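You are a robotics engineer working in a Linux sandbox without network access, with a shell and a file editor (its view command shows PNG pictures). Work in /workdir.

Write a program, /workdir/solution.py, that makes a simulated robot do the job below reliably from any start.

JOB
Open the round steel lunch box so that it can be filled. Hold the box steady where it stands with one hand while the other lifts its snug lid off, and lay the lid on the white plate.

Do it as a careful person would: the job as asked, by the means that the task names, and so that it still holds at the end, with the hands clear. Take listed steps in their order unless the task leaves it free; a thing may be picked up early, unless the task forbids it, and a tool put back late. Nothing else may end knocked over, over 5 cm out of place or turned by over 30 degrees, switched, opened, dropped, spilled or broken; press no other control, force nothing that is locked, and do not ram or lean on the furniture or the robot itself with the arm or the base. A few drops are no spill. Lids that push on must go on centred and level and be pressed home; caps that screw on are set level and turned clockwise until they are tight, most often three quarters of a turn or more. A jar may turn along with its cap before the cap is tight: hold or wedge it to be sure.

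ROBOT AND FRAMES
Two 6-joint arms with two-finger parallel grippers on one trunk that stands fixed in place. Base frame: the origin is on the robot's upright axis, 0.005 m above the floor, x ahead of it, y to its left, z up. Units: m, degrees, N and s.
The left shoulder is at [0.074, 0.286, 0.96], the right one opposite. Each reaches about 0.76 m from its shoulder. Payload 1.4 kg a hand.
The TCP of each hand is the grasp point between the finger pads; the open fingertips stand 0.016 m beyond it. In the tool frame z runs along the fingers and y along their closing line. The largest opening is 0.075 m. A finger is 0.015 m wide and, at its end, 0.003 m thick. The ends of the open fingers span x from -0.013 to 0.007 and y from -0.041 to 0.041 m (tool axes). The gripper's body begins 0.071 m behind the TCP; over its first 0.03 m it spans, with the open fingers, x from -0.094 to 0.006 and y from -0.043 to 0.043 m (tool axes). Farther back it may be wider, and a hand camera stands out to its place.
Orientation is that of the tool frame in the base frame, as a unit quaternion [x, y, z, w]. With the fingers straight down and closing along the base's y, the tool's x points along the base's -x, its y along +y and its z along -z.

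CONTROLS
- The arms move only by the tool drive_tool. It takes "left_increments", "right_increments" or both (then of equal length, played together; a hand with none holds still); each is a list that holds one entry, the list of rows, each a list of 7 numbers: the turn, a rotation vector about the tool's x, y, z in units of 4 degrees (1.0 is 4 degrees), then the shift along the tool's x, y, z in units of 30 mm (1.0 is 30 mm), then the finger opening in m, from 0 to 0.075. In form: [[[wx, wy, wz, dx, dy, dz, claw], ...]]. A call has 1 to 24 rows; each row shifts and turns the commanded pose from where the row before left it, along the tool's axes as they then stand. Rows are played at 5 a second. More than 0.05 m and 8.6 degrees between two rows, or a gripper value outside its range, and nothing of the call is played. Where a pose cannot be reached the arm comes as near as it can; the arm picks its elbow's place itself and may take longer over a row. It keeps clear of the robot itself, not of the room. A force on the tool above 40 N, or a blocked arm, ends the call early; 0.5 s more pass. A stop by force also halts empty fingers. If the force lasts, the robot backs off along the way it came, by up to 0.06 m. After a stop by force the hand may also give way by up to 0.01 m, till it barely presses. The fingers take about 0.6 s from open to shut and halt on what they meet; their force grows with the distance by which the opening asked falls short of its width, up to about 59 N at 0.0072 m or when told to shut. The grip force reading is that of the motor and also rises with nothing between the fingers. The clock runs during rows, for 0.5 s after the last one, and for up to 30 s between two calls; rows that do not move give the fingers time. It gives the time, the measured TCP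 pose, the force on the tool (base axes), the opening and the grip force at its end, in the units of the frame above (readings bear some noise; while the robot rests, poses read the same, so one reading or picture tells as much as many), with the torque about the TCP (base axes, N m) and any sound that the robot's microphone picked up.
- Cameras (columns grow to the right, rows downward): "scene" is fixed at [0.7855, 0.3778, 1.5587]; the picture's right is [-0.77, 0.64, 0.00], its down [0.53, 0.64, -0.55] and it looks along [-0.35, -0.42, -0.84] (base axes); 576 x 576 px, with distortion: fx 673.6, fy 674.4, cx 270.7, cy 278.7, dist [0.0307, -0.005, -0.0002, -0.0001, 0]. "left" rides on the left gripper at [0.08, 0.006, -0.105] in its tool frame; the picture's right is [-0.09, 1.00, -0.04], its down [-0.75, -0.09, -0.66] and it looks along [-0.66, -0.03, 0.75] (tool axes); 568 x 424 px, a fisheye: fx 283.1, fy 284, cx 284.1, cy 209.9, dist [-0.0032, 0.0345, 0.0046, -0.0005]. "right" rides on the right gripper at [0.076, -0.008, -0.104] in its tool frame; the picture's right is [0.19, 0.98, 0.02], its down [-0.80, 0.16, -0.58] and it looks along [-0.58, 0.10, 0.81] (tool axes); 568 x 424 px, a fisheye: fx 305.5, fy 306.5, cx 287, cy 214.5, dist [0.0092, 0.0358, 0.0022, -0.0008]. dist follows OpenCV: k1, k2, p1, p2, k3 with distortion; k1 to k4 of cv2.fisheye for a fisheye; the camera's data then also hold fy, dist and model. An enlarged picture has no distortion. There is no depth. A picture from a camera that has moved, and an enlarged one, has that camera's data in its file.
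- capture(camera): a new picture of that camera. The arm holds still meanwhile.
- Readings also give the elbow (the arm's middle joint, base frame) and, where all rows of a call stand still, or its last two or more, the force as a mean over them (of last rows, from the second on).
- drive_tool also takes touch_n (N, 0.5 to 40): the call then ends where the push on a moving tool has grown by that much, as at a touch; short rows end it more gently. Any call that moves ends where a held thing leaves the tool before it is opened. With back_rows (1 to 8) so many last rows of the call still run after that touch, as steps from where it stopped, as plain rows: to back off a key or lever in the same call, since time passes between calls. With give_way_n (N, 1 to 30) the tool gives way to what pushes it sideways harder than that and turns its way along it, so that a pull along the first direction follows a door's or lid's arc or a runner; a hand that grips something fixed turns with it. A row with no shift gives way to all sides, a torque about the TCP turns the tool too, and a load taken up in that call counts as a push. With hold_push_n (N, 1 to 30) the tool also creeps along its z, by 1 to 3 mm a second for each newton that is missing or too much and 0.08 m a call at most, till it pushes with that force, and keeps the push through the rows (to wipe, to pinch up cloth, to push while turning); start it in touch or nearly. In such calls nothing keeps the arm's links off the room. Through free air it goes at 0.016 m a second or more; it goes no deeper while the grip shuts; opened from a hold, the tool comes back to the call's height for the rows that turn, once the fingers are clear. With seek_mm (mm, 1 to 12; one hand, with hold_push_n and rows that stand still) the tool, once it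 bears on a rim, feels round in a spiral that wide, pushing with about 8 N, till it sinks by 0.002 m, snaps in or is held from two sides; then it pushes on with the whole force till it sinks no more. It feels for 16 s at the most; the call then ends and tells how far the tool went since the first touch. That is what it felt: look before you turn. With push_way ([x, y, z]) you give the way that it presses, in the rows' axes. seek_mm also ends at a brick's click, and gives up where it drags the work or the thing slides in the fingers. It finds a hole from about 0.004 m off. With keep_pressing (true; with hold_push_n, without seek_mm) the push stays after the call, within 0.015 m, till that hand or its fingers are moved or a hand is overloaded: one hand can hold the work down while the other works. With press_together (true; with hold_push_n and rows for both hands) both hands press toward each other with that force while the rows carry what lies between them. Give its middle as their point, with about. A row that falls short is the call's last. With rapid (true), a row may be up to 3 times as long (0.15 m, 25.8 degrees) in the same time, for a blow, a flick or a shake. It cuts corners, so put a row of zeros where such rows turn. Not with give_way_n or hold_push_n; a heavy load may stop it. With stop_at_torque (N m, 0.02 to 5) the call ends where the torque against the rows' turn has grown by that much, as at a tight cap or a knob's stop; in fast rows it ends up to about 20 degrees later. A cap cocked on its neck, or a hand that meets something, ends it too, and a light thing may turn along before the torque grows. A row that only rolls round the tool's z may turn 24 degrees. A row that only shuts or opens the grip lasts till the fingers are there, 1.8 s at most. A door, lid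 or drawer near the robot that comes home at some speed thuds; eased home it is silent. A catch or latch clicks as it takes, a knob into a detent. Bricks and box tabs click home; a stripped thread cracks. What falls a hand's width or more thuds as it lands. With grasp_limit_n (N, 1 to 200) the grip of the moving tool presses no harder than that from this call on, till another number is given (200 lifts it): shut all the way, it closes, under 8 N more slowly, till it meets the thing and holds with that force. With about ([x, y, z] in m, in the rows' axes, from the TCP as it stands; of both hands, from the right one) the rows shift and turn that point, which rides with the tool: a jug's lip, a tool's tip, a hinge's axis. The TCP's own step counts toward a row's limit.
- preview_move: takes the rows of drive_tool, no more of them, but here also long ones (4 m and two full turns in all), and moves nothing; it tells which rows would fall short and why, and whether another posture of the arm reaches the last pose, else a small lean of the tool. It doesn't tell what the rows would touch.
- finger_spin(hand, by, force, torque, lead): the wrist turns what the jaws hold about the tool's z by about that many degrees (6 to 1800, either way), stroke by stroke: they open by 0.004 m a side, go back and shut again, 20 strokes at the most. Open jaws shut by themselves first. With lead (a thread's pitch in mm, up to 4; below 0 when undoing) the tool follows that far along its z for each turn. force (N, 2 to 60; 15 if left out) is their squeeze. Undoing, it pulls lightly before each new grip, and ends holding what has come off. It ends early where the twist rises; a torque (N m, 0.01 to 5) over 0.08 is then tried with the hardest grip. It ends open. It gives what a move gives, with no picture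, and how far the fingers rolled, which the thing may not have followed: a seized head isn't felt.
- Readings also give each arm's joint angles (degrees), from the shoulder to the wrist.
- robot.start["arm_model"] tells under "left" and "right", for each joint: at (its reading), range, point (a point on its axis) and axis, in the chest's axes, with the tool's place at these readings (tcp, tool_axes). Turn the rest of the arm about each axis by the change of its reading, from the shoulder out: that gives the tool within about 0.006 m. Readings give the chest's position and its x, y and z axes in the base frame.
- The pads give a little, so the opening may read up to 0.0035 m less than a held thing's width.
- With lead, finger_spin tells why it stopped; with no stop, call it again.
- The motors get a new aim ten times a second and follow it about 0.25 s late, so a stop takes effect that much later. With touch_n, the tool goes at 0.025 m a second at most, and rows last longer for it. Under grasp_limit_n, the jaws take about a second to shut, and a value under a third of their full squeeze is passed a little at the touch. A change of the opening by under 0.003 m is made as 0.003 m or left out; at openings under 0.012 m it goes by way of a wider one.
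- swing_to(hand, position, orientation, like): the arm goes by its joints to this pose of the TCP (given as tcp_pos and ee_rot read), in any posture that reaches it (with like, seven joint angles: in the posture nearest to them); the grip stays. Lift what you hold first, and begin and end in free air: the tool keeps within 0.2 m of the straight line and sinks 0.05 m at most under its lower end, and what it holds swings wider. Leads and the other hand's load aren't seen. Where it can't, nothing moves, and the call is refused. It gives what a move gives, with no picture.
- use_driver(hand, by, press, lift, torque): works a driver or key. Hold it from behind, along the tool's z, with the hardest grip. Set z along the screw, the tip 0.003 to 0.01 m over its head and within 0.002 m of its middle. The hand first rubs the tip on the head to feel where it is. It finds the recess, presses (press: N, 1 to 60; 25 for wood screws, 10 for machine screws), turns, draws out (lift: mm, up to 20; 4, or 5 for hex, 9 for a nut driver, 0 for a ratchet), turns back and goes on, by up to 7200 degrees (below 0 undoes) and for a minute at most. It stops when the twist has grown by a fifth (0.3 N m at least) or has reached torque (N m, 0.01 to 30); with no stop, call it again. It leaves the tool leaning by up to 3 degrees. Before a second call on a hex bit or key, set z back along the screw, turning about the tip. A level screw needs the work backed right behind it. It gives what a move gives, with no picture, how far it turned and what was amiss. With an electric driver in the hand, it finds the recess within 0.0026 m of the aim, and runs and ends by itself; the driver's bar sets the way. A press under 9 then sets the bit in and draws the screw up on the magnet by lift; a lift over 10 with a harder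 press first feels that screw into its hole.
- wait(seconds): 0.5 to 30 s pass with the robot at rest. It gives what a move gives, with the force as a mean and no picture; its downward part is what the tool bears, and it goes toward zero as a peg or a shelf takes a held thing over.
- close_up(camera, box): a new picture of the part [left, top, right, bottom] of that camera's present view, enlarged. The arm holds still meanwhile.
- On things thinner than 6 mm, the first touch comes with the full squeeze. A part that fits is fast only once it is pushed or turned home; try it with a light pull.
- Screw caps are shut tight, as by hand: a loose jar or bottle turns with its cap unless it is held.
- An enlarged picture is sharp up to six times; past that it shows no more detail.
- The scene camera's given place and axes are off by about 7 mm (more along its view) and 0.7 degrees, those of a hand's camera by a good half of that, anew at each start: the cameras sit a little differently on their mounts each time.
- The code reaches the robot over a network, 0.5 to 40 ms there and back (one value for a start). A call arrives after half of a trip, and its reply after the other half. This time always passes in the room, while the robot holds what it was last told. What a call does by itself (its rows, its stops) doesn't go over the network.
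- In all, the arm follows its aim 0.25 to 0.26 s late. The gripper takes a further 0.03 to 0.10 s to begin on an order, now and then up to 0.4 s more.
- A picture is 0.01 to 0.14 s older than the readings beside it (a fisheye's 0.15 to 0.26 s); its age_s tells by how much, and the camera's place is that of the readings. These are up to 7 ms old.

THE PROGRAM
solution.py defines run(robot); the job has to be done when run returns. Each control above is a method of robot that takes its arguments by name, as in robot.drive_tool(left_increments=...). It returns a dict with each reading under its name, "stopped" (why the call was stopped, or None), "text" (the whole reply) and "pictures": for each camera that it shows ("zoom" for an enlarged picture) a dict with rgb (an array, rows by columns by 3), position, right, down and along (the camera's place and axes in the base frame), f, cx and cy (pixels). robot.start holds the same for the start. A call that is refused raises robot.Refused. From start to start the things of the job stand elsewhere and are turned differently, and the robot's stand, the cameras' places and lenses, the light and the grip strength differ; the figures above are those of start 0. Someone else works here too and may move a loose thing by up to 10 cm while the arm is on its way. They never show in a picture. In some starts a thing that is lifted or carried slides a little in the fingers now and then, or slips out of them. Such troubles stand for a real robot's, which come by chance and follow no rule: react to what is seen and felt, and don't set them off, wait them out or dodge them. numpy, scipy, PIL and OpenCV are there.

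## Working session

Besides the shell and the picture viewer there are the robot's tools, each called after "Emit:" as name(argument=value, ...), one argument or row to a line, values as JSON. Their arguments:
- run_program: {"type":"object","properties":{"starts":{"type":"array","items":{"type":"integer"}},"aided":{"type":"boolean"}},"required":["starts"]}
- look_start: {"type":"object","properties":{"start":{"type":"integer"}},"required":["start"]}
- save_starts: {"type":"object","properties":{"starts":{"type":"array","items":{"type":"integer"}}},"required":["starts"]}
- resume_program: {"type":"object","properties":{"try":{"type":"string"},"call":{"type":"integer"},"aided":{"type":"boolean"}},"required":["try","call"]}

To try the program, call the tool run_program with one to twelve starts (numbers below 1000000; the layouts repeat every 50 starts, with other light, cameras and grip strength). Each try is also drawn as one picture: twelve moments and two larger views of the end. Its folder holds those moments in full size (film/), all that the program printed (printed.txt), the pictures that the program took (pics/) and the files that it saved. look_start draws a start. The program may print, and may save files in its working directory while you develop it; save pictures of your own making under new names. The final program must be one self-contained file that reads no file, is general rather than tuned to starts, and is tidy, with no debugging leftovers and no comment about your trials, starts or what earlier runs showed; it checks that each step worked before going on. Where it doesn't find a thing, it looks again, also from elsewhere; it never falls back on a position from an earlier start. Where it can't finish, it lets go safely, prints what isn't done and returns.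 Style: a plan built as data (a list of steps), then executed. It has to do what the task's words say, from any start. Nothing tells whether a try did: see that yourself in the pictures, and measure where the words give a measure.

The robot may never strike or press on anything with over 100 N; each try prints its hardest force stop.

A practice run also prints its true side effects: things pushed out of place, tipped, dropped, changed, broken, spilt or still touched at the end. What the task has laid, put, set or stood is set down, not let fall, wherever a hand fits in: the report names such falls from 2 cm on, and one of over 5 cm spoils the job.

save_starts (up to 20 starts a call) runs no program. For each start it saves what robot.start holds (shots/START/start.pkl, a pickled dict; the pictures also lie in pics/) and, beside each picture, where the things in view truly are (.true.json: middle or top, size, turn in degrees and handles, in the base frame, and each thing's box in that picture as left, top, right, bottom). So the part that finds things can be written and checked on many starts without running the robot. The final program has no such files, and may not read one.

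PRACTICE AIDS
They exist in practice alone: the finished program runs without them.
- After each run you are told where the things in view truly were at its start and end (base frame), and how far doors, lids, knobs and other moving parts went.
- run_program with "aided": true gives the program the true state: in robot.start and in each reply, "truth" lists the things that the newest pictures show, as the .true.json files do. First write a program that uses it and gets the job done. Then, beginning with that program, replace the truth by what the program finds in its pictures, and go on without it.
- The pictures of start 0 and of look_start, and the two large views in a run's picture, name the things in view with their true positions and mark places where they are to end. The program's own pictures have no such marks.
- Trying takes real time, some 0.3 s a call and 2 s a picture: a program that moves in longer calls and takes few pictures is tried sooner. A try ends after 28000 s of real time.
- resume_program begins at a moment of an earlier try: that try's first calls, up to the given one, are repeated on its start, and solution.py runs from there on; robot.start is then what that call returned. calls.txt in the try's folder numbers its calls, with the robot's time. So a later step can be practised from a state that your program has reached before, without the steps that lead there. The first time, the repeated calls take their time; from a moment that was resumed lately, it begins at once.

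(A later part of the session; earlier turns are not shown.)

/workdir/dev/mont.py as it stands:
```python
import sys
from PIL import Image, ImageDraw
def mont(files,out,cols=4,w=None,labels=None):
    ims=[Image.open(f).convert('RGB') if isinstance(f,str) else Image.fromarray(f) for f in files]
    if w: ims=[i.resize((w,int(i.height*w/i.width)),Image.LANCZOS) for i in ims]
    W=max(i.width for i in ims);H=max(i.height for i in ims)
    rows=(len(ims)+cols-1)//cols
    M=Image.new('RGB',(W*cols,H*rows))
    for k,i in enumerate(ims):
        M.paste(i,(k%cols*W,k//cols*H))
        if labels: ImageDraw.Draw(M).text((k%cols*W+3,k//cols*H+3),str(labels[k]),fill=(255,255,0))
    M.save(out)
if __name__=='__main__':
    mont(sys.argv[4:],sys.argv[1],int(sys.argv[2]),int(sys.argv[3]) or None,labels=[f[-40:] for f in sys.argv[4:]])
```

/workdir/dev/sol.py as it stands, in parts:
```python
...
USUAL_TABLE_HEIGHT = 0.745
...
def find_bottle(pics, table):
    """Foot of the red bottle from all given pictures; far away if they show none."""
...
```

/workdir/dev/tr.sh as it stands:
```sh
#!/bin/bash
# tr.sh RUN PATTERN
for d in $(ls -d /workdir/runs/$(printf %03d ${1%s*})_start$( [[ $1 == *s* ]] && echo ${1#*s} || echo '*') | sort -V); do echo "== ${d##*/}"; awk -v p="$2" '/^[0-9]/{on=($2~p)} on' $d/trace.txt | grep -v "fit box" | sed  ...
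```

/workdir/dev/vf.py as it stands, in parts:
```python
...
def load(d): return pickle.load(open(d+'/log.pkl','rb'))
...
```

```bash
cd /workdir && cat src/e_job.py; cat dev/mk.sh dev/tq.sh; cat dev/wrap.py; cat dev/sm.py
```

```text
# ------------------------------------------------------------------- the job

SHUT, LOOSE, HELD, LAID = "shut", "loose", "held", "laid"
FIRST_PUSH = 13.0            # N asked of each arm until the hold is seen to be good
PUSHES = (27.0, 32.0, 37.0)  # and then, by attempt


class Job:
    """What is known of the things, and the steps that work on them."""

    def __init__(self, robot):
        self.rig = Rig(robot)
        self.lifter, self.holder = self.arms = self.rig.left, self.rig.right
        self.state = SHUT
        self.box = self.plate = self.bottle = None  # places by the scene's camera
        self.seen = {}                              # the box by each hand's camera
        self.stance = self.contacts = None
        self.push = 0.0
        self.attempts = 0
        self.pitch = PRY_PITCH
        self.lid = self.dish = self.lay_way = None  # the held lid in the tool frame; the plate by the hand's camera

    # looking

    def look(self, arm, shift=0.008, lean=3.0):
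        box = self.seen[arm]
        box = fit_shut_box(self.rig.close_up(arm, box.centre - UP * 0.04, 0.095 + shift), box, shift, lean)
        require(box.score > 0.28, f"the {arm.name} camera does not show the box where it was")
        self.seen[arm] = box
        dbg(self, arm)

    def lid_lift(self, *likely):
        """Look how far the lid's edge is up."""
        box = self.seen[self.lifter]
        box = fit_loose_lid(self.rig.close_up(self.lifter, box.centre - UP * 0.03, 0.1), box, self.stance.push, likely)
        require(box.score > 0.24, "the left camera does not show the box where it was")
        self.seen[self.lifter] = box
        dbg(self, self.lifter)
        return box.shape[2]

    def fingertip(self):
        """The lifter's lower tip against the box: depth under the rim, bearing of the box's middle, and pitch."""
        box, arm = self.seen[self.lifter], self.lifter
        offset = box.offset_of(arm.place_of(lower_tip(arm.width)))
        return -offset[2], bearing(-offset), np.degrees(np.arcsin(arm.pose[1][:, 1] @ turn(box.tilt) @ unit(flat(offset))))

    # moving

    def home_in(self, arm, place, claw):
        """Move and look by turns until a hand's own camera shows it at its place by the box."""
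        for _ in range(3):
            self.rig.reach({arm: place(self.seen[arm])}, {arm: claw}, speed=0.04)
            self.look(arm)
            miss = distance(arm.pose, place(self.seen[arm]))
            if miss < 0.003:
                break
        require(miss < 0.006, f"the {arm.name} hand does not get to its place by the box")

    def touch(self, place, claw):
        """Bring the lifter's lower fingertip against the wall, and the box lightly against the holder."""
        arm = self.lifter
        self.home_in(arm, lambda box: arm.swung(place(box), -0.011), claw)
        gap = (place(self.seen[arm])[0] - arm.pose[0]) @ unit(arm.swung(arm.pose, 0.01)[0] - arm.pose[0])
        self.contacts = {arm: arm.swung(arm.pose, gap), self.holder: self.holder.pose}
        self.press(2.0)

    def leaning(self, push, count):
        return {arm: arm.lean_to(pose, sign * push * heading(self.stance.push), self.seen[arm].centre - UP * PRY_DEPTH, count)
                for (arm, pose), sign in zip(self.contacts.items(), (1, -1))}

    def allowed(self, push):
        """Whether the arms' aims for this push keep clear of each other."""
        aims = self.leaning(push, 1)
        call = {arm: calls_for({arm: aim}, {}, 1)[0][arm][0] for arm, aim in aims.items()}
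        waits = {arm: np.tile([0.0] * 6 + [arm.claw], (len(call[other]), 1)) for arm, other in (self.arms, self.arms[::-1])}
        return self.rig.in_reach({self.holder: (np.vstack([call[self.holder], waits[self.holder]]), None),
                                  self.lifter: (np.vstack([waits[self.lifter], call[self.lifter]]), None)})

    def press(self, push, claws=None, count=6):
        """Press the box between the hands, as hard as asked or as the robot allows."""
        while push > FIRST_PUSH and not self.allowed(push + 0.5):
            push -= 1.0
        self.push = max(push, self.push)
        self.rig.play(self.leaning(push, count), claws)
        self.push = push

    def relax(self):
        if self.push > 3.0:
            self.rig.play({}, {self.holder: WIDE_OPEN})
            self.press(1.0, count=8)

    def withdraw(self):
        """Take the hands back along their fingers, up, and to where they were parked."""
        with suppress(Setback):
            self.relax()
        self.push = 0.0
        out = [arm for arm in self.arms if np.abs(arm.joints - arm.parked).max() > 5.0]
        low = [arm for arm in out if arm.pose[0][2] < self.box[2] + HOVER - 0.03]
        if low:
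            self.rig.glide({arm: (arm.pose[0] - 0.04 * flat(arm.pose[1][:, 2]), arm.pose[1]) for arm in low},
                           speed=0.04, free=False)
            self.rig.glide({arm: (flat(arm.pose[0]) + UP * (self.box[2] + HOVER + 0.02), arm.pose[1]) for arm in low}, speed=0.1)
        if out:
            self.rig.sweep({arm: arm.parked for arm in out})

    # the steps

    def survey(self):
        self.withdraw()
        pic = self.rig.overview()
        self.plate, score = spot_plate(pic, grid(*WORK_AREA, USUAL_TABLE_HEIGHT + PLATE_HEIGHT, 0.004))
        require(score > 0.3, "the plate is not to be seen")
        places = grid(*WORK_AREA, USUAL_TABLE_HEIGHT + BOX_HEIGHT, 0.003)
        self.box, score = spot_lid(pic, box_outline, places[apart(places, self.plate) > 0.12])
        self.bottle = find_bottle({**self.rig.robot.start["pictures"], "scene": pic}.values(), USUAL_TABLE_HEIGHT)

    def hover(self):
        box = self.seen[self.lifter] = Sighting(self.box)
        stance, _ = choose_stance(*self.arms, self.box, self.bottle)
        poses = stance.lifter(box, 0.05, HOVER, 10.0), stance.holder(box, 0.05, HOVER)
        self.rig.sweep({arm: posture(arm, pose)[0] for arm, pose in zip(self.arms, poses)})
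        for arm in self.arms:
            self.rig.calibrate(arm)
        self.look(self.lifter, 0.035, 6.0)
        self.seen[self.holder] = Sighting(flat(self.seen[self.lifter].centre) + UP * self.box[2])
        self.stance, _ = choose_stance(*self.arms, self.seen[self.holder].centre, self.bottle)
        dbg(self)

    def close_in(self):
        self.relax()
        stance, seen = self.stance, self.seen
        self.rig.glide({self.lifter: stance.lifter(seen[self.lifter], STAND_OFF, 0.008, 2.0),
                        self.holder: stance.holder(seen[self.holder], STAND_OFF, 0.018)},
                       {self.lifter: 0.0, self.holder: WIDE_OPEN}, speed=0.08)
        self.look(self.holder, 0.03, 7.0)
        self.look(self.lifter, 0.02, 5.0)
        self.rig.glide({self.holder: stance.holder(seen[self.holder], 0.014)})
        self.look(self.holder)
        self.home_in(self.holder, partial(stance.holder, gap=0.001), WIDE_OPEN)

    def hold(self):
        self.touch(self.stance.lifter, 0.0)
        self.press(FIRST_PUSH)
        self.check_hold()
        self.press(PUSHES[min(self.attempts, len(PUSHES) - 1)])
        self.rig.play({}, {self.holder: WIDE_OPEN - CLAW_STEP})
        for _ in range(3):
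            miss = self.check_hold() - PRY_PITCH
            if abs(miss) < 1.0:
                break
            position, axes = self.contacts[self.lifter]
            self.contacts[self.lifter] = position, turn(heading(self.stance.push - 90.0) * np.radians(miss)) @ axes
            self.press(self.push, count=4)

    def check_hold(self):
        """Make sure that the box stands squarely between the hands; gives the lifter's pitch."""
        self.look(self.lifter, 0.012, 5.0)
        depth, way, pitch = self.fingertip()
        squeeze = (self.holder.force - self.lifter.force) @ heading(self.stance.push) / 2
        dbg('N %.0f/%.0f' % (squeeze, self.push))
        require(squeeze > 0.4 * self.push, "the box is not between the hands")
        require(0.004 < depth < 0.018 and abs(way - self.stance.push) < 22 and abs(pitch - PRY_PITCH) < 6,
                "the fingertips do not bear well on the box")
        return pitch

    def pry(self):
        self.attempts += 1
        position, axes = self.contacts[self.lifter]
        spread = self.fingertip()[0] + 0.004
        for _ in range(2):
            self.contacts[self.lifter] = position - axes[:, 1] * (spread / 2 + 0.002), axes
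            self.press(self.push, {self.lifter: spread}, count=10)
            if self.lid_lift(0.0, 0.005, 0.01) > 0.003:
                self.state = LOOSE
                return
            spread += 0.004
        raise Setback("the lid has not come up")

    def slip_under(self):
        self.relax()
        arm, stance = self.lifter, replace(self.stance, lid_lean=0.0)
        place = partial(stance.lifter, height=-0.009, pitch=GRIP_PITCH, opening=WIDE_OPEN)
        self.rig.glide({arm: (arm.pose[0] - heading(stance.push) * 0.018, arm.pose[1])}, speed=0.03, free=False)
        self.touch(place, WIDE_OPEN)
        self.look(arm)
        self.rig.play({}, {arm: max(WIDE_OPEN - 2 * (self.fingertip()[0] + 0.011), 0.026)}, count=10)
        lift = self.lid_lift(0.0, 0.005, 0.01, 0.015)
        if lift < 0.004:
            self.state = SHUT
        require(self.state == LOOSE, "the fingertip has not lifted the lid's edge")

    def grip(self):
        arm, stance = self.lifter, replace(self.stance, lid_lean=0.0)
        self.rig.glide({arm: stance.lifter(self.seen[arm], -GRIP_DEPTH, 0.011, GRIP_PITCH, arm.claw)}, speed=0.02, free=False)
        self.rig.play({}, {arm: 0.0}, count=8)
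        require(0.007 < arm.width < 0.018, "the lid is not between the fingers")
        self.state = HELD
        self.lid = (self.seen[arm].centre + heading(stance.push) * 0.006 - arm.pose[0]) @ arm.pose[1]
        self.lid[1] = arm.width / 2 + 0.001

    def check_grip(self):
        """Make sure that the lid is still in the fingers, and see how it sits there."""
        arm = self.lifter
        require(arm.width > 0.006, "the lid has slipped out")
        guess = Sighting(arm.place_of(self.lid), np.cross(arm.pose[1][:, 1], UP))
        lid = fit_outline(self.rig.close_up(arm, guess.centre, 0.09), lid_outline, guess, (0.012, 0.012, 0.006), 3.0)
        dbg(self.lid * 1000, (lid.centre - arm.pose[0]) @ arm.pose[1] * 1000)
        if lid.score > 0.4:
            self.lid[::2] = ((lid.centre - arm.pose[0]) @ arm.pose[1])[::2]

    def lift(self):
        arm = self.lifter
        self.rig.glide({arm: (arm.pose[0] + UP * 0.05 - heading(self.stance.lid_way) * 0.025, arm.pose[1])}, speed=0.03)
        self.check_grip()

    def carry(self):
        arm, box = self.lifter, self.seen[self.lifter]
        self.dish = Sighting(self.plate + box.centre - self.box, box.tilt)
        self.lay_way = choose_lay_way(arm, self.dish, self.lid, self.bottle)
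        end = lay_pose(self.dish, self.lay_way, self.lid, CARRY_HEIGHT)
        for pose in choose_detour(arm.pose, end, self.lid, self.bottle), end:
            self.rig.glide({arm: pose}, speed=0.08)

    def lower(self):
        arm = self.lifter
        for height, shift in (0.035, 0.03), (0.0, 0.01):
            self.dish = fit_outline(self.rig.close_up(arm, self.dish.centre, 0.14), plate_outline, self.dish, shift, 4.0)
            require(self.dish.score > 0.4, "the plate is not where it was")
            self.rig.glide({arm: lay_pose(self.dish, self.lay_way, self.lid, height)}, speed=0.04, free=height > 0)
            if height:
                self.check_grip()

    def let_go(self):
        """Lower the lid's near edge on the lower finger and draw that out from under it."""
        arm, way = self.lifter, heading(self.lay_way)
        position, axes = lay_pose(self.dish, self.lay_way, self.lid, 0.0)
        near = flat(self.dish.offset_of(position + axes @ lower_tip(LID_EDGE)))
        self.state = LAID
        for back, height in (0.012, 0.005), (0.037, 0.007), (0.072, 0.09):
            pose = self.dish.pose_with(near - way * back + UP * (height - PLATE_DEPTH),
                                       upright_axes(self.lay_way, LEAVE_PITCH), lower_tip(0.05))
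            self.rig.glide({arm: pose}, {arm: 0.05}, speed=0.03, free=False)

    def inspect(self):
        self.withdraw()
        self.rig.overview()
        self.rig.close_up(None, self.plate, 0.14)


@dataclass
class Step:
    name: str
    action: object
    states: tuple  # states of the lid in which it is needed
    fallback: object  # the action to go back to if it fails


ANY = (SHUT, LOOSE, HELD, LAID)
PLAN = [
    Step("find the box and the plate", Job.survey, ANY, Job.survey),
    Step("bring the hands over the box", Job.hover, (SHUT, LOOSE), Job.survey),
    Step("put the hands on both sides of the box", Job.close_in, (SHUT, LOOSE), Job.survey),
    Step("hold the box", Job.hold, (SHUT,), Job.close_in),
    Step("pry the lid loose", Job.pry, (SHUT,), Job.close_in),
    Step("get a finger under the lid", Job.slip_under, (LOOSE,), Job.close_in),
    Step("grip the lid", Job.grip, (LOOSE,), Job.survey),
    Step("lift the lid off", Job.lift, (HELD,), Job.survey),
    Step("carry the lid to the plate", Job.carry, (HELD,), Job.survey),
    Step("lower the lid on to the plate", Job.lower, (HELD,), Job.survey),
    Step("let go of the lid", Job.let_go, (HELD,), Job.inspect),
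    Step("see that the lid lies on the plate", Job.inspect, ANY, Job.survey),
]


def run(robot):
    job = Job(robot)
    actions = [step.action for step in PLAN]
    index = setbacks = 0
    while index < len(PLAN):
        step = PLAN[index]
        try:
            if job.state in step.states:
                step.action(job)
            index += 1
        except (Setback, robot.Refused) as why:
            print(f"Could not {step.name}: {why}")
            setbacks += 1
            if setbacks > 2 or job.state == HELD:
                return
            index = actions.index(step.fallback)
#!/bin/bash
cd /workdir; cat src/[a-e]_*.py > dev/sol.py
if [ "$1" = dev ]; then cat dev/sol.py dev/wrap.py > solution.py; fi
if [ "$1" = final ]; then cp dev/sol.py solution.py; fi
#!/bin/bash
# compact lines with drives: tq.sh RUN PATTERN
/workdir/dev/tr.sh $1 "$2" L | sed -E 's/ left / /; s/\/look[_a-z]*//; s/fit ([a-z]+) [^ ]+ moved [^ ]+ tilt [^s]*shape/\1/; s/ y-?[0-9]+ t([0-9]+)/ t\1/g; s/lower tip //;s/^[0-9]+ [^ ]+ PIC /  #/; s/^([0-9]+) [a-z_]+\/([a-z_]+) t[0-9]+/\1 \2/; s/score //; s/look //' | tr '\n' '~' | sed -E 's/ *~ +/ | /g' | tr '~' '\n'


# ===== development wrapper =====
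import pickle as _pk, inspect as _ins, traceback as _tb
np.set_printoptions(precision=3,suppress=True,linewidth=160)
_f=lambda v,k=1000:','.join(f'{x*k:.0f}' for x in v)
class _Spy:
    def __init__(s,r):
        s._r=r;s.start=r.start;s.Refused=r.Refused;s.log=[];s.truth={};s.last=r.start;s.out=open('trace.txt','w');s.n=0;s._note(r.start)
    def _note(s,r):
        for t in r.get('truth') or []: s.truth[t['name']]=t
    def things(s):
        return ' '.join(f"{n.split()[-1]} {_f(t['centre'])} y{t['yaw']:.0f} t{t['tilt']}" for n,t in s.truth.items() if 'lunch' in n)
    def __getattr__(s,name):
        def call(**kw):
            r=getattr(s._r,name)(**kw);s.n+=1
            if name=='preview_move':
                if 'short' in r['text']: open('texts.txt','a').write(f'#{s.n} '+r['text']+'\n')
                return r
            s._note(r)
            tag='/'.join([f.function for f in _ins.stack(0)[1:8] if f.function not in('play','glide','reach','overview','close_up','_pl','run','_run','<module>','call','carry_out','_run_code','_run_module_as_main','<lambda>','<listcomp>')][:2][::-1])
            if name in('capture','close_up'):
                pic=list(r['pictures'].values())[0];pic['_i']=len(s.log)
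                s.log.append(dict(tag=tag,cam=kw['camera'],pic=pic,truth=dict(s.truth),fits=[],read={k:v for k,v in s.last.items() if k not in('pictures','text','truth','arm_model')}))
                print(s.n,tag,'PIC',len(s.log)-1,kw['camera'],s.things(),file=s.out,flush=True)
            elif 'clock' in r:
                s.last=r;open('texts.txt','a').write(''.join(f'#{s.n} {l}\n' for l in r['text'].split('\n') if not l.startswith(('left_','right_','clock','chest','truth','left joints','right joints'))))
                print(s.n,tag,f"t{r['clock']:.0f}",' | '.join(f"{h[0].upper()} {_f(r[h+'_tcp_pos'])} F {_f(r[h+'_contact_force'],1)} w{r[h+'_grip_width']*1000:.1f} g{r[h+'_grip_force']:.0f}" for h in('left','right')),r['stopped'] or '',file=s.out,flush=True)
                if r['stopped']: print('  [stop]',s.n,tag,r['stopped'][:90])
            return r
        return call
_depth=[0]
def _wrapfit(name):
    f=globals()[name]
    def g(pic,*a,**k):
        _depth[0]+=1
        try: r=f(pic,*a,**k)
        finally: _depth[0]-=1
        if '_i' in pic and not _depth[0]:
            o,kw,guess={'fit_shut_box':lambda:('box_outline',{},a[0]),'fit_loose_lid':lambda:('loose_outline',{'way':a[1]},a[0]),'fit_outline':lambda:(a[0].__name__,{},a[1])}[name]()
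            if o!='finger_outline': _spy.log[pic['_i']]['fits'].append((o,kw,vars(guess),vars(r)))
            print('     fit',o[:-8],_f(r.centre),'moved',_f(r.centre-guess.centre),'tilt',np.degrees(r.tilt[:2]).round(1),'shape',_f(r.shape),'score %.2f'%r.score,file=_spy.out,flush=True)
        return r
    globals()[name]=g
for _n in('fit_outline','fit_shut_box','fit_loose_lid'): _wrapfit(_n)
_play=Rig.play;_J=[]
def _pl(self,aims=None,claws=None,*a,**k):
    q0={arm:arm.joints.copy() for arm in (aims or {})}
    r=_play(self,aims,claws,*a,**k)
    for arm in q0: _J.append((_spy.n,arm.name,q0[arm],np.array(aims[arm]),arm.joints.copy(),r))
    return r
Rig.play=_pl
def dbg(*a):
    if isinstance(a[0],Job):
        j=a[0]
        if len(a)==1: a=('stance',*map(int,vars(j.stance).values()),'bottle',_f(j.bottle))
        else:
            arm=a[1];o=j.seen[arm].offset_of(arm.place_of(lower_tip(arm.width) if arm is j.lifter else OTHER_TIP))
            a=('s%.2f r%.0f z%.1f a%.0f'%(j.seen[arm].score,np.hypot(*o[:2])*1000,o[2]*1000,bearing(-o))+(' p%.1f'%j.fingertip()[2] if arm is j.lifter else ''),)
    print('     ',*a,file=_spy.out,flush=True)
_run=run
def run(robot):
    global _spy
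    _spy=_Spy(robot)
    try: _run(_spy)
    except Setback as e: print("FAILURE",e)
    except Exception: print(_tb.format_exc()[-700:])
    _pk.dump(_spy.log,open('log.pkl','wb'));_pk.dump(_J,open('j.pkl','wb'))
# one-paragraph summary for each run
import sys,os,re,glob
def runs(r):
    n,_,st=r.partition('s')
    return sorted(glob.glob(f'/workdir/runs/{int(n):03d}_start{st or "*"}'),key=lambda d:int(d.split('start')[-1]))
for a in sys.argv[1:]:
  for d in runs(a):
    out=[];tag='';low=1
    for l in open(d+'/trace.txt'):
        w=l.split()
        if l[0].isdigit():
            tag=w[1]
            if tag=='grip' and 'w11' not in l and float(re.search(r' w([\d.]+)',l).group(1))<20: out.append('GRIP'+re.search(r' w([\d.]+)',l).group(1))
            continue
        if re.match(r's0\.',w[0]):
            if 'lid_lift' not in tag: low=min(low,float(w[0][1:]))
            if 'check_hold' in tag: out.append('H '+' '.join(w[2:]))
            if tag=='slip_under/look': out.append('| S '+' '.join(w[1:3]))
            if 'lid_lift' in tag: out.append(w[2])
        elif w[0]=='stance': out.append('/'.join(w[1:5]))
        elif w[0]=='N': out.append('N'+w[1])
        elif w[:2]==['fit','loose']: out.append('lift '+w[-3]+' '+w[-1])
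        elif w[:2]==['fit','plate']: out.append('P'+w[-1])
        elif w[:2]==['fit','lid']: out.append('L'+w[-1]+'('+w[4]+')')
    print(d.split('start')[-1]+':',' '.join(out),'min',low)
```

```bash
cd /workdir && dev/tq.sh 31s11 'hold|press|touch' | cut -c1-260; cat runs/031_start11/printed.txt; grep -i short runs/031_start11/texts.txt | cut -c1-400 | head -20; cat dev/tr.sh; cat dev/t14.py; cat dev/t8.py
```

```text
== 031_start11
22 home_in L 703,22,841 F -6,2,3 w0.0 g39 
25 press L 700,13,840 F 3,1,-2 w0.0 g40 
27 press L 700,8,841 F -1,11,1 w0.0 g39 | #9 box 714,-52,799 t0 lid 714,-52,858 t0 | s0.46 r56 z-13.5 a-85 p-3.0 | N 11/13
34 press L 700,14,836 F -4,2,1 w0.0 g39 
48 home_in L 703,25,859 F -7,1,4 w0.0 g39 
51 home_in L 706,25,847 F -6,1,2 w0.0 g39 
53 home_in L 705,25,846 F -8,1,4 w0.0 g39 
56 home_in L 702,25,842 F -6,1,3 w0.0 g39 
59 press L 697,14,843 F 3,1,-1 w0.0 g40 
61 press L 697,9,845 F -8,12,2 w0.0 g40 | #17 box 708,-52,799 t0 lid 708,-52,858 t0 | s0.44 r56 z-9.9 a-89 p0.5 | N 11/13
73 press L 701,10,847 F 7,13,-2 w0.0 g39 
75 hold t52 L 703,11,846 F 6,13,-2 w0.0 g39 | #18 box 707,-47,799 t0 lid 707,-47,858 t0 | s0.47 r61 z-9.0 a-94 p1.0 | N 14/19
79 press L 706,11,853 F -6,17,4 w0.0 g39 | #19 box 707,-46,800 t0 lid 707,-46,858 t0 | s0.40 r69 z8.8 a-92 p-3.4 | N 17/19
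84 press L 703,19,848 F -7,3,3 w0.0 g39 
100 home_in L 705,21,840 F -7,2,4 w0.0 g39 
102 home_in L 704,19,843 F 4,-0,-2 w0.0 g40 
105 home_in L 702,22,842 F -4,1,1 w0.0 g39 
107 home_in L 701,20,843 F 0,1,0 w0.0 g39 
110 press L 702,16,846 F -0,3,1 w0.0 g39 
112 press L 699,11,842 F 6,10,-4 w0.0 g39 | #26 box 705,-49,799 t0 lid 705,-49,858 t0 | s0.55 r56 z-12.3 a-95 p-2.7 | N 9/13
125 press L 706,12,848 F 6,13,-4 w0.0 g39 
127 hold t79 L 707,12,848 F 4,14,-2 w0.0 g39 | #27 box 704,-44,799 t0 lid 704,-44,858 t0 | s0.51 r57 z-6.3 a-107 p-2.6 | N 14/18
Could not hold the box: a move is out of reach
Could not hold the box: the fingertips do not bear well on the box
Could not hold the box: the fingertips do not bear well on the box
#30 left hand would fall short: row 3, 4 (row 3: the arm would meet the other arm; short by 0.006 m and 1.0 degrees; another posture of the arm reaches the last pose)
right hand would fall short: row 3, 4 (row 3: the arm would meet the other arm; short by 0.012 m and 2.0 degrees; another posture of the arm reaches the last pose)
#63 left hand would fall short: row 5, 6 (row 5: the arm would meet the other arm; short by 0.038 m and 4.0 degrees; another posture of the arm reaches the last pose)
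#64 left hand would fall short: row 5, 6 (row 5: the arm would meet the other arm; short by 0.005 m and 1.0 degrees; another posture of the arm reaches the last pose)
#65 left hand would fall short: row 4 (row 4: the arm would meet the other arm; short by 0.034 m and 4.0 degrees; another posture of the arm reaches the last pose)
#66 left hand would fall short: row 4 (row 4: the arm would meet the other arm; short by 0.031 m and 3.0 degrees; another posture of the arm reaches the last pose)
#67 left hand would fall short: row 4 (row 4: the arm would meet the other arm; short by 0.028 m and 3.0 degrees; another posture of the arm reaches the last pose)
#68 left hand would fall short: row 4 (row 4: the arm would meet the other arm; short by 0.026 m and 3.0 degrees; another posture of the arm reaches the last pose)
#69 left hand would fall short: row 3 (row 3: the arm would meet the other arm; short by 0.019 m and 2.0 degrees; another posture of the arm reaches the last pose)
#70 left hand would fall short: row 3 (row 3: the arm would meet the other arm; short by 0.008 m and 1.0 degrees; another posture of the arm reaches the last pose)
#114 left hand would fall short: row 5, 6 (row 5: the arm would meet the other arm; short by 0.041 m and 5.0 degrees; another posture of the arm reaches the last pose)
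right hand would fall short: row 4 (row 4: the arm would meet the other arm; short by 0.006 m and 1.0 degrees; no clear posture reaches the last pose from here)
#115 left hand would fall short: row 5, 6 (row 5: the arm would meet the other arm; short by 0.038 m and 4.0 degrees; another posture of the arm reaches the last pose)
#116 left hand would fall short: row 3, 4 (row 3: the arm would meet the other arm; short by 0.008 m and 1.0 degrees; another posture of the arm reaches the last pose)
#117 left hand would fall short: row 4 (row 4: the arm would meet the other arm; short by 0.031 m and 3.0 degrees; another posture of the arm reaches the last pose)
#118 left hand would fall short: row 4 (row 4: the arm would meet the other arm; short by 0.028 m and 3.0 degrees; another posture of the arm reaches the last pose)
#119 left hand would fall short: row 4 (row 4: the arm would meet the other arm; short by 0.025 m and 3.0 degrees; another posture of the arm reaches the last pose)
#120 left hand would fall short: row 3 (row 3: the arm would meet the other arm; short by 0.02 m and 2.0 degrees; another posture of the arm reaches the last pose)
#121 left hand would fall short: row 3 (row 3: the arm would meet the other arm; short by 0.015 m and 2.0 degrees; another posture of the arm reaches the last pose)
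#122 left hand would fall short: row 3 (row 3: the arm would meet the other arm; short by 0.007 m and 1.0 degrees; another posture of the arm reaches the last pose)
#!/bin/bash
# tr.sh RUN PATTERN
for d in $(ls -d /workdir/runs/$(printf %03d ${1%s*})_start$( [[ $1 == *s* ]] && echo ${1#*s} || echo '*') | sort -V); do echo "== ${d##*/}"; awk -v p="$2" '/^[0-9]/{on=($2~p)} on' $d/trace.txt | grep -v "fit box" | sed -E 's/stopped in row/STOP/; s/; the commanded.*//' | ( [ "$3" = L ] && sed -E 's/\| R [^S]*//' || cat ) | cut -c1-150; done
import sys;sys.path.insert(0,'dev')
from vf import *
np.set_printoptions(precision=0,suppress=True,linewidth=170)
S=pickle.load(open(f'/workdir/shots/11/start.pkl','rb'));L,R=Arm(S,'left'),Arm(S,'right')
LAY=pickle.load(open('dev/layouts.pkl','rb'))
for k,(c,p,b) in sorted(LAY.items(),key=lambda kv:-kv[1][0][0])[:14]:
    st,cost=choose_stance(L,R,c,b);B=Sighting(c)
    print(k,c[:2]*1000,*map(int,vars(st).values()),'%.1f'%cost,'elb %.0f %.0f'%(posture(L,st.lifter(B))[0][2],posture(R,st.holder(B))[0][2]),'clr %.0f'%(1000*clearance(st.lifter(B),0,b)))
import sys,os
sys.path.insert(0,os.path.dirname(__file__))
from vf import *
np.set_printoptions(precision=1,suppress=True,linewidth=170)
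d=runs(sys.argv[1])[0];st=int(d.split('start')[-1])
S=pickle.load(open(f'/workdir/shots/{st%50}/start.pkl','rb'))
A={n:Arm(S,n) for n in('left','right')}
for n,name,q0,aims,q1,r in pickle.load(open(d+'/j.pkl','rb')):
    if int(sys.argv[2])<=n<=int(sys.argv[3]):
        a=A[name];pc,Rc=a.chain(aims[-1])[0];p,R=a.chain(q1)[0]
        print(n,name[0],'q',q1,'aim-q',aims[-1]-q1,'off',(pc-p)*1000,'rot %.0f'%np.degrees(np.linalg.norm(rotvec_of(Rc@R.T))),'STOP' if r else '')
print(A['left'].low,A['left'].high)
```

```bash
cd /workdir && python3 dev/t8.py 31s11 56 80; python3 dev/t8.py 31s11 107 127; python3 dev/t14.py; ls runs | grep start11
```

```text
56 l q [ 13.7  82.7  56.5 -47.6  62.9  91. ] aim-q [-0.3 -0.  -0.   0.4 -0.2 -0.2] off [ 1.   3.3 -1. ] rot 0 
59 l q [ 14.7  82.6  56.7 -47.7  62.7  91. ] aim-q [ 0.6  0.1 -0.3  0.1 -0.5  0. ] off [-3.7 -7.7  0.9] rot 1 
59 r q [  7.9  71.6  47.6   5.1  38.5 -29. ] aim-q [ 0.8 -0.2 -0.8  1.2 -1.2  0. ] off [-4.9 10.6  6. ] rot 2 
61 l q [ 15.2  82.6  56.5 -47.6  63.2  91.1] aim-q [ 4.7 -0.2 -0.6 -0.1 -4.5 -0.1] off [-36.2 -58.    7.4] rot 9 
61 r q [  8.6  71.4  47.2   6.9  38.  -29.2] aim-q [ 5.5  0.1 -0.3 -0.4 -7.4  0.7] off [-38.5  70.2  11.4] rot 12 
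73 l q [ 15.5  82.5  56.3 -47.7  65.6  91.1] aim-q [ 6.8 -0.3 -0.7 -0.  -7.7 -0.3] off [-57.5 -84.1   8.9] rot 15 
73 r q [  9.2  71.4  47.    6.8  37.9 -28.5] aim-q [  7.9  -0.   -0.   -0.1 -11.    0.3] off [-61.2  97.2  14.8] rot 18 
79 l q [ 15.5  84.5  53.9 -50.4  66.8  94.5] aim-q [ 6.8  0.7 -0.8 -0.7 -9.   0.2] off [-62.7 -85.8  -0.6] rot 16 
79 r q [  9.3  71.5  46.8   7.1  37.9 -28.8] aim-q [  7.8  -0.1   0.1  -0.4 -10.9   0.5] off [-60.6  95.7  15.3] rot 18 
[-148.  -88.    2.  -88.    2. -118.] [173. 118. 175.  88. 178. 118.]
107 l q [ 14.4  85.7  54.1 -52.5  63.9  93.4] aim-q [ 0.1 -0.1 -0.  -0.3  0.   0.1] off [-0.2 -1.   2.4] rot 0 
110 l q [ 14.8  85.8  53.7 -52.6  64.8  93.5] aim-q [ 1.2 -0.2  0.3  0.2 -1.7 -0.2] off [-10.8 -16.5  -1.1] rot 3 
110 r q [  8.5  69.   51.8   2.6  38.9 -27.8] aim-q [ 0.8 -0.  -0.3  0.5 -1.1  0.2] off [-5.2 10.3  2.2] rot 2 
112 l q [ 15.3  85.7  54.4 -52.4  65.1  93.1] aim-q [ 5.3 -0.4 -0.8  0.2 -5.5  0.1] off [-41.7 -66.7   9.4] rot 11 
112 r q [  9.1  68.9  51.8   3.   38.5 -27.5] aim-q [ 5.6  0.1 -0.2  0.3 -7.4  0.5] off [-41.4  70.    8.4] rot 12 
125 l q [ 15.7  85.6  53.7 -52.4  67.9  93.2] aim-q [ 6.9 -0.5 -0.3  0.3 -8.9 -0.1] off [-61.7 -88.1   6.2] rot 16 
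125 r q [  9.6  68.8  52.    2.8  38.4 -27.1] aim-q [  7.5   0.2  -0.4   0.6 -10.4   0.3] off [-59.4  91.7  11.3] rot 17 
[-148.  -88.    2.  -88.    2. -118.] [173. 118. 175.  88. 178. 118.]
014_start11
018_start11
019_start11
020_start11
021_start11
023_start11
024_start11
025_start11
026_start11
028_start11
029_start11
030_start11
031_start11Traceback (most recent call last):
  File "/workdir/dev/t14.py", line 7, in <module>
    st,cost=choose_stance(L,R,c,b);B=Sighting(c)
            ~~~~~~~~~~~~~^^^^^^^^^
  File "/workdir/dev/sol.py", line 694, in choose_stance
    hold_costs = {way: cost_of(holder, Stance(0, 0, 0, way).holder(box), WIDE_OPEN)
                       ~~~~~~~^^^^^^^^^^^^^^^^^^^^^^^^^^^^^^^^^^^^^^^^^^^^^^^^^^^^^
  File "/workdir/dev/sol.py", line 692, in cost_of
    return posture(arm, pose)[1] + 6 * max(1 - clearance(pose, opening, bottle) / 0.045, 0) ** 2
                                               ~~~~~~~~~^^^^^^^^^^^^^^^^^^^^^^^
  File "/workdir/dev/sol.py", line 676, in clearance
    return apart(np.array(outline) @ pose[1].T + pose[0], bottle).min() - BOTTLE_RADIUS
           ~~~~~^^^^^^^^^^^^^^^^^^^^^^^^^^^^^^^^^^^^^^^^^^^^^^^^^
  File "/workdir/dev/sol.py", line 72, in apart
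    return np.linalg.norm(flat(a - b), axis=-1)
                               ~~^~~
TypeError: unsupported operand type(s) for -: 'float' and 'NoneType'
```

```bash
cd /workdir && grep -l -E "press_together|hold_push" runs/*/calls.txt | head -20; head -c 600 runs/031_start11/calls.txt; ls dev; python3 - <<'E'
import pickle
L=pickle.load(open('dev/layouts.pkl','rb'))
print(len(L)); 
for k in list(L)[:3]: print(k,L[k])
E
cat dev/vf.py
```

```text
1 0.0 s capture
2 3.0 s preview_move
3 8.3 s drive_tool
4 8.3 s preview_move
5 10.3 s drive_tool
6 10.3 s close_up
7 10.5 s close_up
8 10.8 s close_up
9 13.5 s preview_move
10 15.0 s drive_tool
11 15.0 s close_up
12 16.1 s close_up
13 16.9 s preview_move
14 18.0 s drive_tool
15 18.0 s close_up
16 18.6 s preview_move
17 19.7 s drive_tool
18 19.7 s preview_move
19 21.1 s drive_tool
20 21.1 s close_up
21 21.7 s preview_move
22 23.2 s drive_tool
23 23.2 s close_up
24 23.7 s preview_move
25 25.4 s drive_tool
26 25.5 s preview_move
27 27.2 s drive_tool
28 27.2 s close_up
29 28.0 s preview_move
30 28cap.pkl
e1.py
e2.py
e3.py
e4.py
e5.py
e6.py
e7.py
e8.py
fing.pkl
kid.py
kid2.py
layouts.pkl
layouts.py
lib.py
m1.png
m2.png
mk.sh
mont.py
ov.py
reach.py
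sm.py
sol.py
t1.py
t10.py
t11.py
t12.py
t13.py
t14.py
t2.py
t3.py
t4.py
t5.py
t6.py
t7.py
t8.py
t9.py
tp.sh
tq.sh
tr.sh
v.py
vf.py
wrap.py
x1.py
x2.py
30
0 (array([ 0.601, -0.083,  0.84 ]), array([0.572, 0.115, 0.749]), None)
1 (array([ 0.646, -0.147,  0.844]), array([0.557, 0.131, 0.753]), None)
2 (array([0.672, 0.019, 0.836]), array([0.542, 0.228, 0.746]), None)
import sys,pickle,glob,os
sys.path.insert(0,os.path.dirname(__file__))
from mont import mont
import sol
from sol import *
def draw(e,fits=None):
    pic=e['pic'];im=pic['rgb'].copy()
    for name,kw,g,r in (e['fits'] if fits is None else fits)[-2:]:
        c,t,s=r['centre'],r['tilt'],r['score']
        A=turn(t)
        for P,_,_ in getattr(sol,name)((pic['position']-c)@A,np.zeros(3),12,*r['shape'],**kw):
            for u in project(pic,P@A.T+c):
                if np.abs(u).max()<3000: cv2.circle(im,(int(round(u[0])),int(round(u[1]))),2,(0,255,0),-1)
        cv2.putText(im,'%.2f'%s,(5,50),0,0.8,(0,255,255),2)
    return im
def runs(r):
    n,_,st=r.partition('s')
    return sorted(glob.glob(f'/workdir/runs/{int(n):03d}_start{st or "*"}'),key=lambda d:int(d.split('start')[-1]))
def load(d): return pickle.load(open(d+'/log.pkl','rb'))
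if __name__=='__main__':
    # vf.py cols width 14s7:1,2 14:tag
    ims=[];lab=[]
    for a in sys.argv[3:]:
        rs,idx=a.split(':')
        for d in runs(rs):
            L=load(d)
            I=[]
            for k in (idx.split(',') if idx else map(str,range(len(L)))):
                if k.lstrip('-').isdigit(): I.append(int(k))
                else:
                    t,_,n=k.partition('#'); m=[i for i,e in enumerate(L) if t in e['tag']]
                    I+= m if not n else m[int(n):][:1]
            for i in I:
                if i<len(L): ims.append(draw(L[i]));lab.append(f"{d.split('/')[-1]}:{i} {L[i]['tag']}")
    mont(ims,'/workdir/dev/m1.png',int(sys.argv[1]),int(sys.argv[2]),labels=lab)
```

```bash
cd /workdir && grep -l -E "press_together|hold_push" dev/*.py runs/*/*.py runs/*/texts.txt 2>/dev/null | head; ls runs/031_start11 runs/005*; cat dev/layouts.py; python3 -c "
import pickle
c=pickle.load(open('dev/cap.pkl','rb'));print(type(c), len(c)); print(str(c)[:600])"; head -40 dev/x2.py
```

```text
runs/005_start0:
calls.txt
film
film.png
log.pkl
pics
printed.txt
solution.py

runs/031_start11:
calls.txt
film
film.png
j.pkl
log.pkl
pics
printed.txt
solution.py
texts.txt
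trace.txt
import json,glob,pickle,numpy as np
out={}
for s in range(30):
    T={}
    for f in glob.glob(f'/workdir/shots/{s}/pics/*.true.json'):
        j=json.load(open(f))
        for t in (j if isinstance(j,list) else j.get('things',j.get('truth',[]))): T[t['name']]=t
    out[s]=(np.array(T['steel lunch box']['centre'])+[0,0,.05],np.array(T['snack plate']['centre']),np.array(T['ketchup bottle']['centre']) if 'ketchup bottle' in T else None)
pickle.dump(out,open('/workdir/dev/layouts.pkl','wb'))
print(sorted(round(v[0][0],2) for v in out.values()))
<class 'list'> 60
[(0, [20.0, -95.0, -75.0, 0.0, 85.0, 0.1], [[((array([ 0.55825489, -0.07937715,  0.83471594]), array([[-0.99391771, -0.00337792,  0.11007349],
       [-0.10975927, -0.05104144, -0.9926468 ],
       [ 0.00897139, -0.99869082,  0.05036023]])), array([[0.06001   , 0.300018  , 0.9192    ],
       [0.07857104, 0.29257704, 0.9601    ],
       [0.32364775, 0.19449551, 0.96290341],
       [0.51534437, 0.11777858, 0.81807308],
       [0.57987787, 0.09209774, 0.86524905],
       [0.58754962, 0.05556132, 0.82773672]]), array([[ 0.00000000e+00,  0.00000000e+00, -1.00000000e+00],
       [ 3.71467754e-01,  
def _run(robot):
    job = Job(robot)
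    for step in (job.survey, job.hover, job.close_in): step()
    job.rest=job.both(0.0);box=job.seen[job.lifter];force=11.0
    job.press(force,job.rest[job.lifter])
    job.rig.play(claws={job.holder: WIDE_OPEN - CLAW_STEP})
    pitch = PRY_PITCH
    for _ in range(3):
        job.look(job.lifter, 0.012, 5.0)
        if abs(job.pitch() - PRY_PITCH) < 0.8: break
        pitch += PRY_PITCH - job.pitch()
        job.press(force, job.stance.lifter(box, pitch=pitch), rows=4)
    depth = -job.seen[job.lifter].offset_of(job.lifter.tip())[2]
    spread=depth;res=[]
    for k in range(7):
        st=job.press(force, job.stance.lifter(box, 0.0, 0.002 - PRY_DEPTH-(spread-depth), pitch, spread), {job.lifter: spread}, rows=6 if k==0 else 3)
        job.look_loose((0.0,0.004))
        T=robot.truth;dz=T['lunch box lid']['foot_top_z'][1]-T['steel lunch box']['foot_top_z'][1]
        res.append('%.0f/%.0f:%.0f(%.0f)p%.0f'%(force,job.squeeze(),dz*1000-14,job.seen[job.lifter].shape[2]*1000,job.pitch()))
        if st or dz>0.0155: break
        force+=2.5
        pitch+=0.7*(-2.5-job.pitch())
        job.press(force, job.stance.lifter(box, 0.0, 0.002 - PRY_DEPTH-(spread-depth), pitch, spread), rows=3)
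        spread+=0.0032
    dbg('RES d%.0f'%(depth*1000),*res)
    job.press(1, job.stance.lifter(box),{job.holder:WIDE_OPEN})
    job.rig.close_up(job.lifter,box.centre,0.01)
```

```bash
cd /workdir && grep -l -E "press_together|hold_push" runs/*/solution.py dev/*.py | head; ls shots/11/pics; cat shots/11/pics/*scene*.true.json | head -c 1500
```

```text
000_left.json
000_left.png
000_left.true.json
000_right.json
000_right.png
000_right.true.json
000_scene.json
000_scene.png
000_scene.true.json
{"time_s": 0.0, "things": [{"name": "steel lunch box", "centre": [0.717, -0.053, 0.799], "size": [0.11, 0.11, 0.1], "yaw": 0.0, "tilt": 0, "foot_top_z": [0.749, 0.849], "box": [200, 448, 283, 515]}, {"name": "snack plate", "centre": [0.614, 0.139, 0.759], "size": [0.21, 0.2, 0.019], "yaw": -4.0, "tilt": 0, "foot_top_z": [0.749, 0.768], "box": [277, 337, 415, 443]}]}
```

```bash
cd /workdir && cat > dev/layouts.py <<'E'
import sys;sys.path.insert(0,'/workdir/dev')
import json,glob,pickle,numpy as np
from sol import *
out={}
for s in range(30):
    T={}
    for f in glob.glob(f'/workdir/shots/{s}/pics/*.true.json'):
        for t in json.load(open(f))['things']: T[t['name']]=t
    S=pickle.load(open(f'/workdir/shots/{s}/start.pkl','rb'))
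    out[s]=(np.array(T['steel lunch box']['centre'])+[0,0,.05],np.array(T['snack plate']['centre']),find_bottle(S['pictures'].values(),USUAL_TABLE_HEIGHT))
pickle.dump(out,open('/workdir/dev/layouts.pkl','wb'))
print(sorted(round(v[0][0],2) for v in out.values()))
E
python3 dev/layouts.py | sed 's/np.float64//g'; python3 dev/t14.py
```

```text
[(0.51), (0.53), (0.53), (0.54), (0.55), (0.57), (0.57), (0.58), (0.58), (0.58), (0.59), (0.6), (0.6), (0.6), (0.61), (0.61), (0.61), (0.62), (0.62), (0.63), (0.65), (0.65), (0.66), (0.66), (0.66), (0.67), (0.68), (0.69), (0.7), (0.72)]
11 [717. -53.] -80 -40 0 65 5.4 elb 55 46 clr 30
5 [705. -54.] -85 -45 0 65 3.5 elb 54 54 clr 43
22 [688. -39.] -75 -45 0 70 4.2 elb 67 53 clr 30
20 [675.  49.] -90 -60 0 70 1.7 elb 48 52 clr 95
2 [672.  19.] -90 -60 0 75 1.6 elb 48 46 clr 47
9 [665.  55.] -90 -60 0 70 1.5 elb 57 57 clr 39
26 [662.  12.] -90 -60 0 75 1.0 elb 56 53 clr 76
19 [ 656. -114.] -85 -55 0 75 1.4 elb 55 55 clr 117
23 [653. -73.] -90 -60 0 75 1.0 elb 52 60 clr 118
1 [ 646. -147.] -85 -55 0 75 1.4 elb 53 55 clr 89
4 [634. -73.] -95 -65 0 80 0.5 elb 53 56 clr 88
13 [622. -61.] -90 -70 0 80 0.3 elb 55 64 clr 42
3 [620. -35.] -90 -60 0 85 0.6 elb 73 50 clr 44
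18 [613.  69.] -85 -65 0 85 0.4 elb 76 51 clr 70
```

```bash
cd /workdir && awk '/^[0-9]/{on=($1>=98 && $1<=128)} on' runs/031_start11/trace.txt | cut -c1-170; python3 dev/vf.py 3 520 31s11:25,26,27,17,18,19
```

```text
98 home_in/look PIC 23 right box 707,-47,799 y-3 t0 lid 707,-47,858 y-3 t0
     fit box 709,-40,853 moved 0,-2,2 tilt [ 0.1 -0.4] shape  score 0.49
      s0.49 r40 z-11.2 a65
100 touch/home_in t68 L 705,21,840 F -7,2,4 w0.0 g39 | R 685,-92,841 F -4,0,-0 w74.9 g0 
102 touch/home_in t69 L 704,19,843 F 4,-0,-2 w0.0 g40 | R 685,-92,841 F -3,0,0 w74.9 g0 
103 home_in/look PIC 24 left box 708,-48,799 y-3 t0 lid 708,-48,858 y-3 t0
     fit box 716,-57,855 moved -4,1,3 tilt [-0.9 -0.6] shape  score 0.50
      s0.50 r63 z-10.6 a-89 p-2.7
105 touch/home_in t70 L 702,22,842 F -4,1,1 w0.0 g39 | R 685,-92,841 F -4,-1,0 w74.9 g0 
107 touch/home_in t71 L 701,20,843 F 0,1,0 w0.0 g39 | R 685,-92,841 F -4,-1,-0 w74.9 g0 
108 home_in/look PIC 25 left box 708,-48,799 y-3 t0 lid 708,-48,858 y-3 t0
     fit box 716,-58,855 moved 1,-1,0 tilt [-1.1 -0.8] shape  score 0.52
      s0.52 r64 z-10.0 a-85 p-2.1
110 touch/press t74 L 702,16,846 F -0,3,1 w0.0 g39 | R 684,-89,841 F -6,-2,1 w74.9 g0 
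112 hold/press t75 L 699,11,842 F 6,10,-4 w0.0 g39 | R 680,-82,842 F -8,-12,2 w74.9 g0 
113 check_hold/look PIC 26 left box 705,-49,799 y-3 t0 lid 705,-49,858 y-3 t0
     fit box 704,-58,855 moved -12,-0,-0 tilt [-0.3  0.4] shape  score 0.55
      s0.55 r56 z-12.3 a-95 p-2.7
      N 9/13
125 hold/press t78 L 706,12,848 F 6,13,-4 w0.0 g39 | R 678,-76,842 F 1,-16,1 w74.9 g0 
127 hold t79 L 707,12,848 F 4,14,-2 w0.0 g39 | R 678,-76,842 F 2,-15,0 w72.6 g8 
128 check_hold/look PIC 27 left box 704,-44,799 y-6 t0 lid 704,-44,858 y-6 t0
     fit box 700,-55,855 moved -4,3,-0 tilt [-0.2  0.3] shape  score 0.51
      s0.51 r57 z-6.3 a-107 p-2.6
      N 14/18
```

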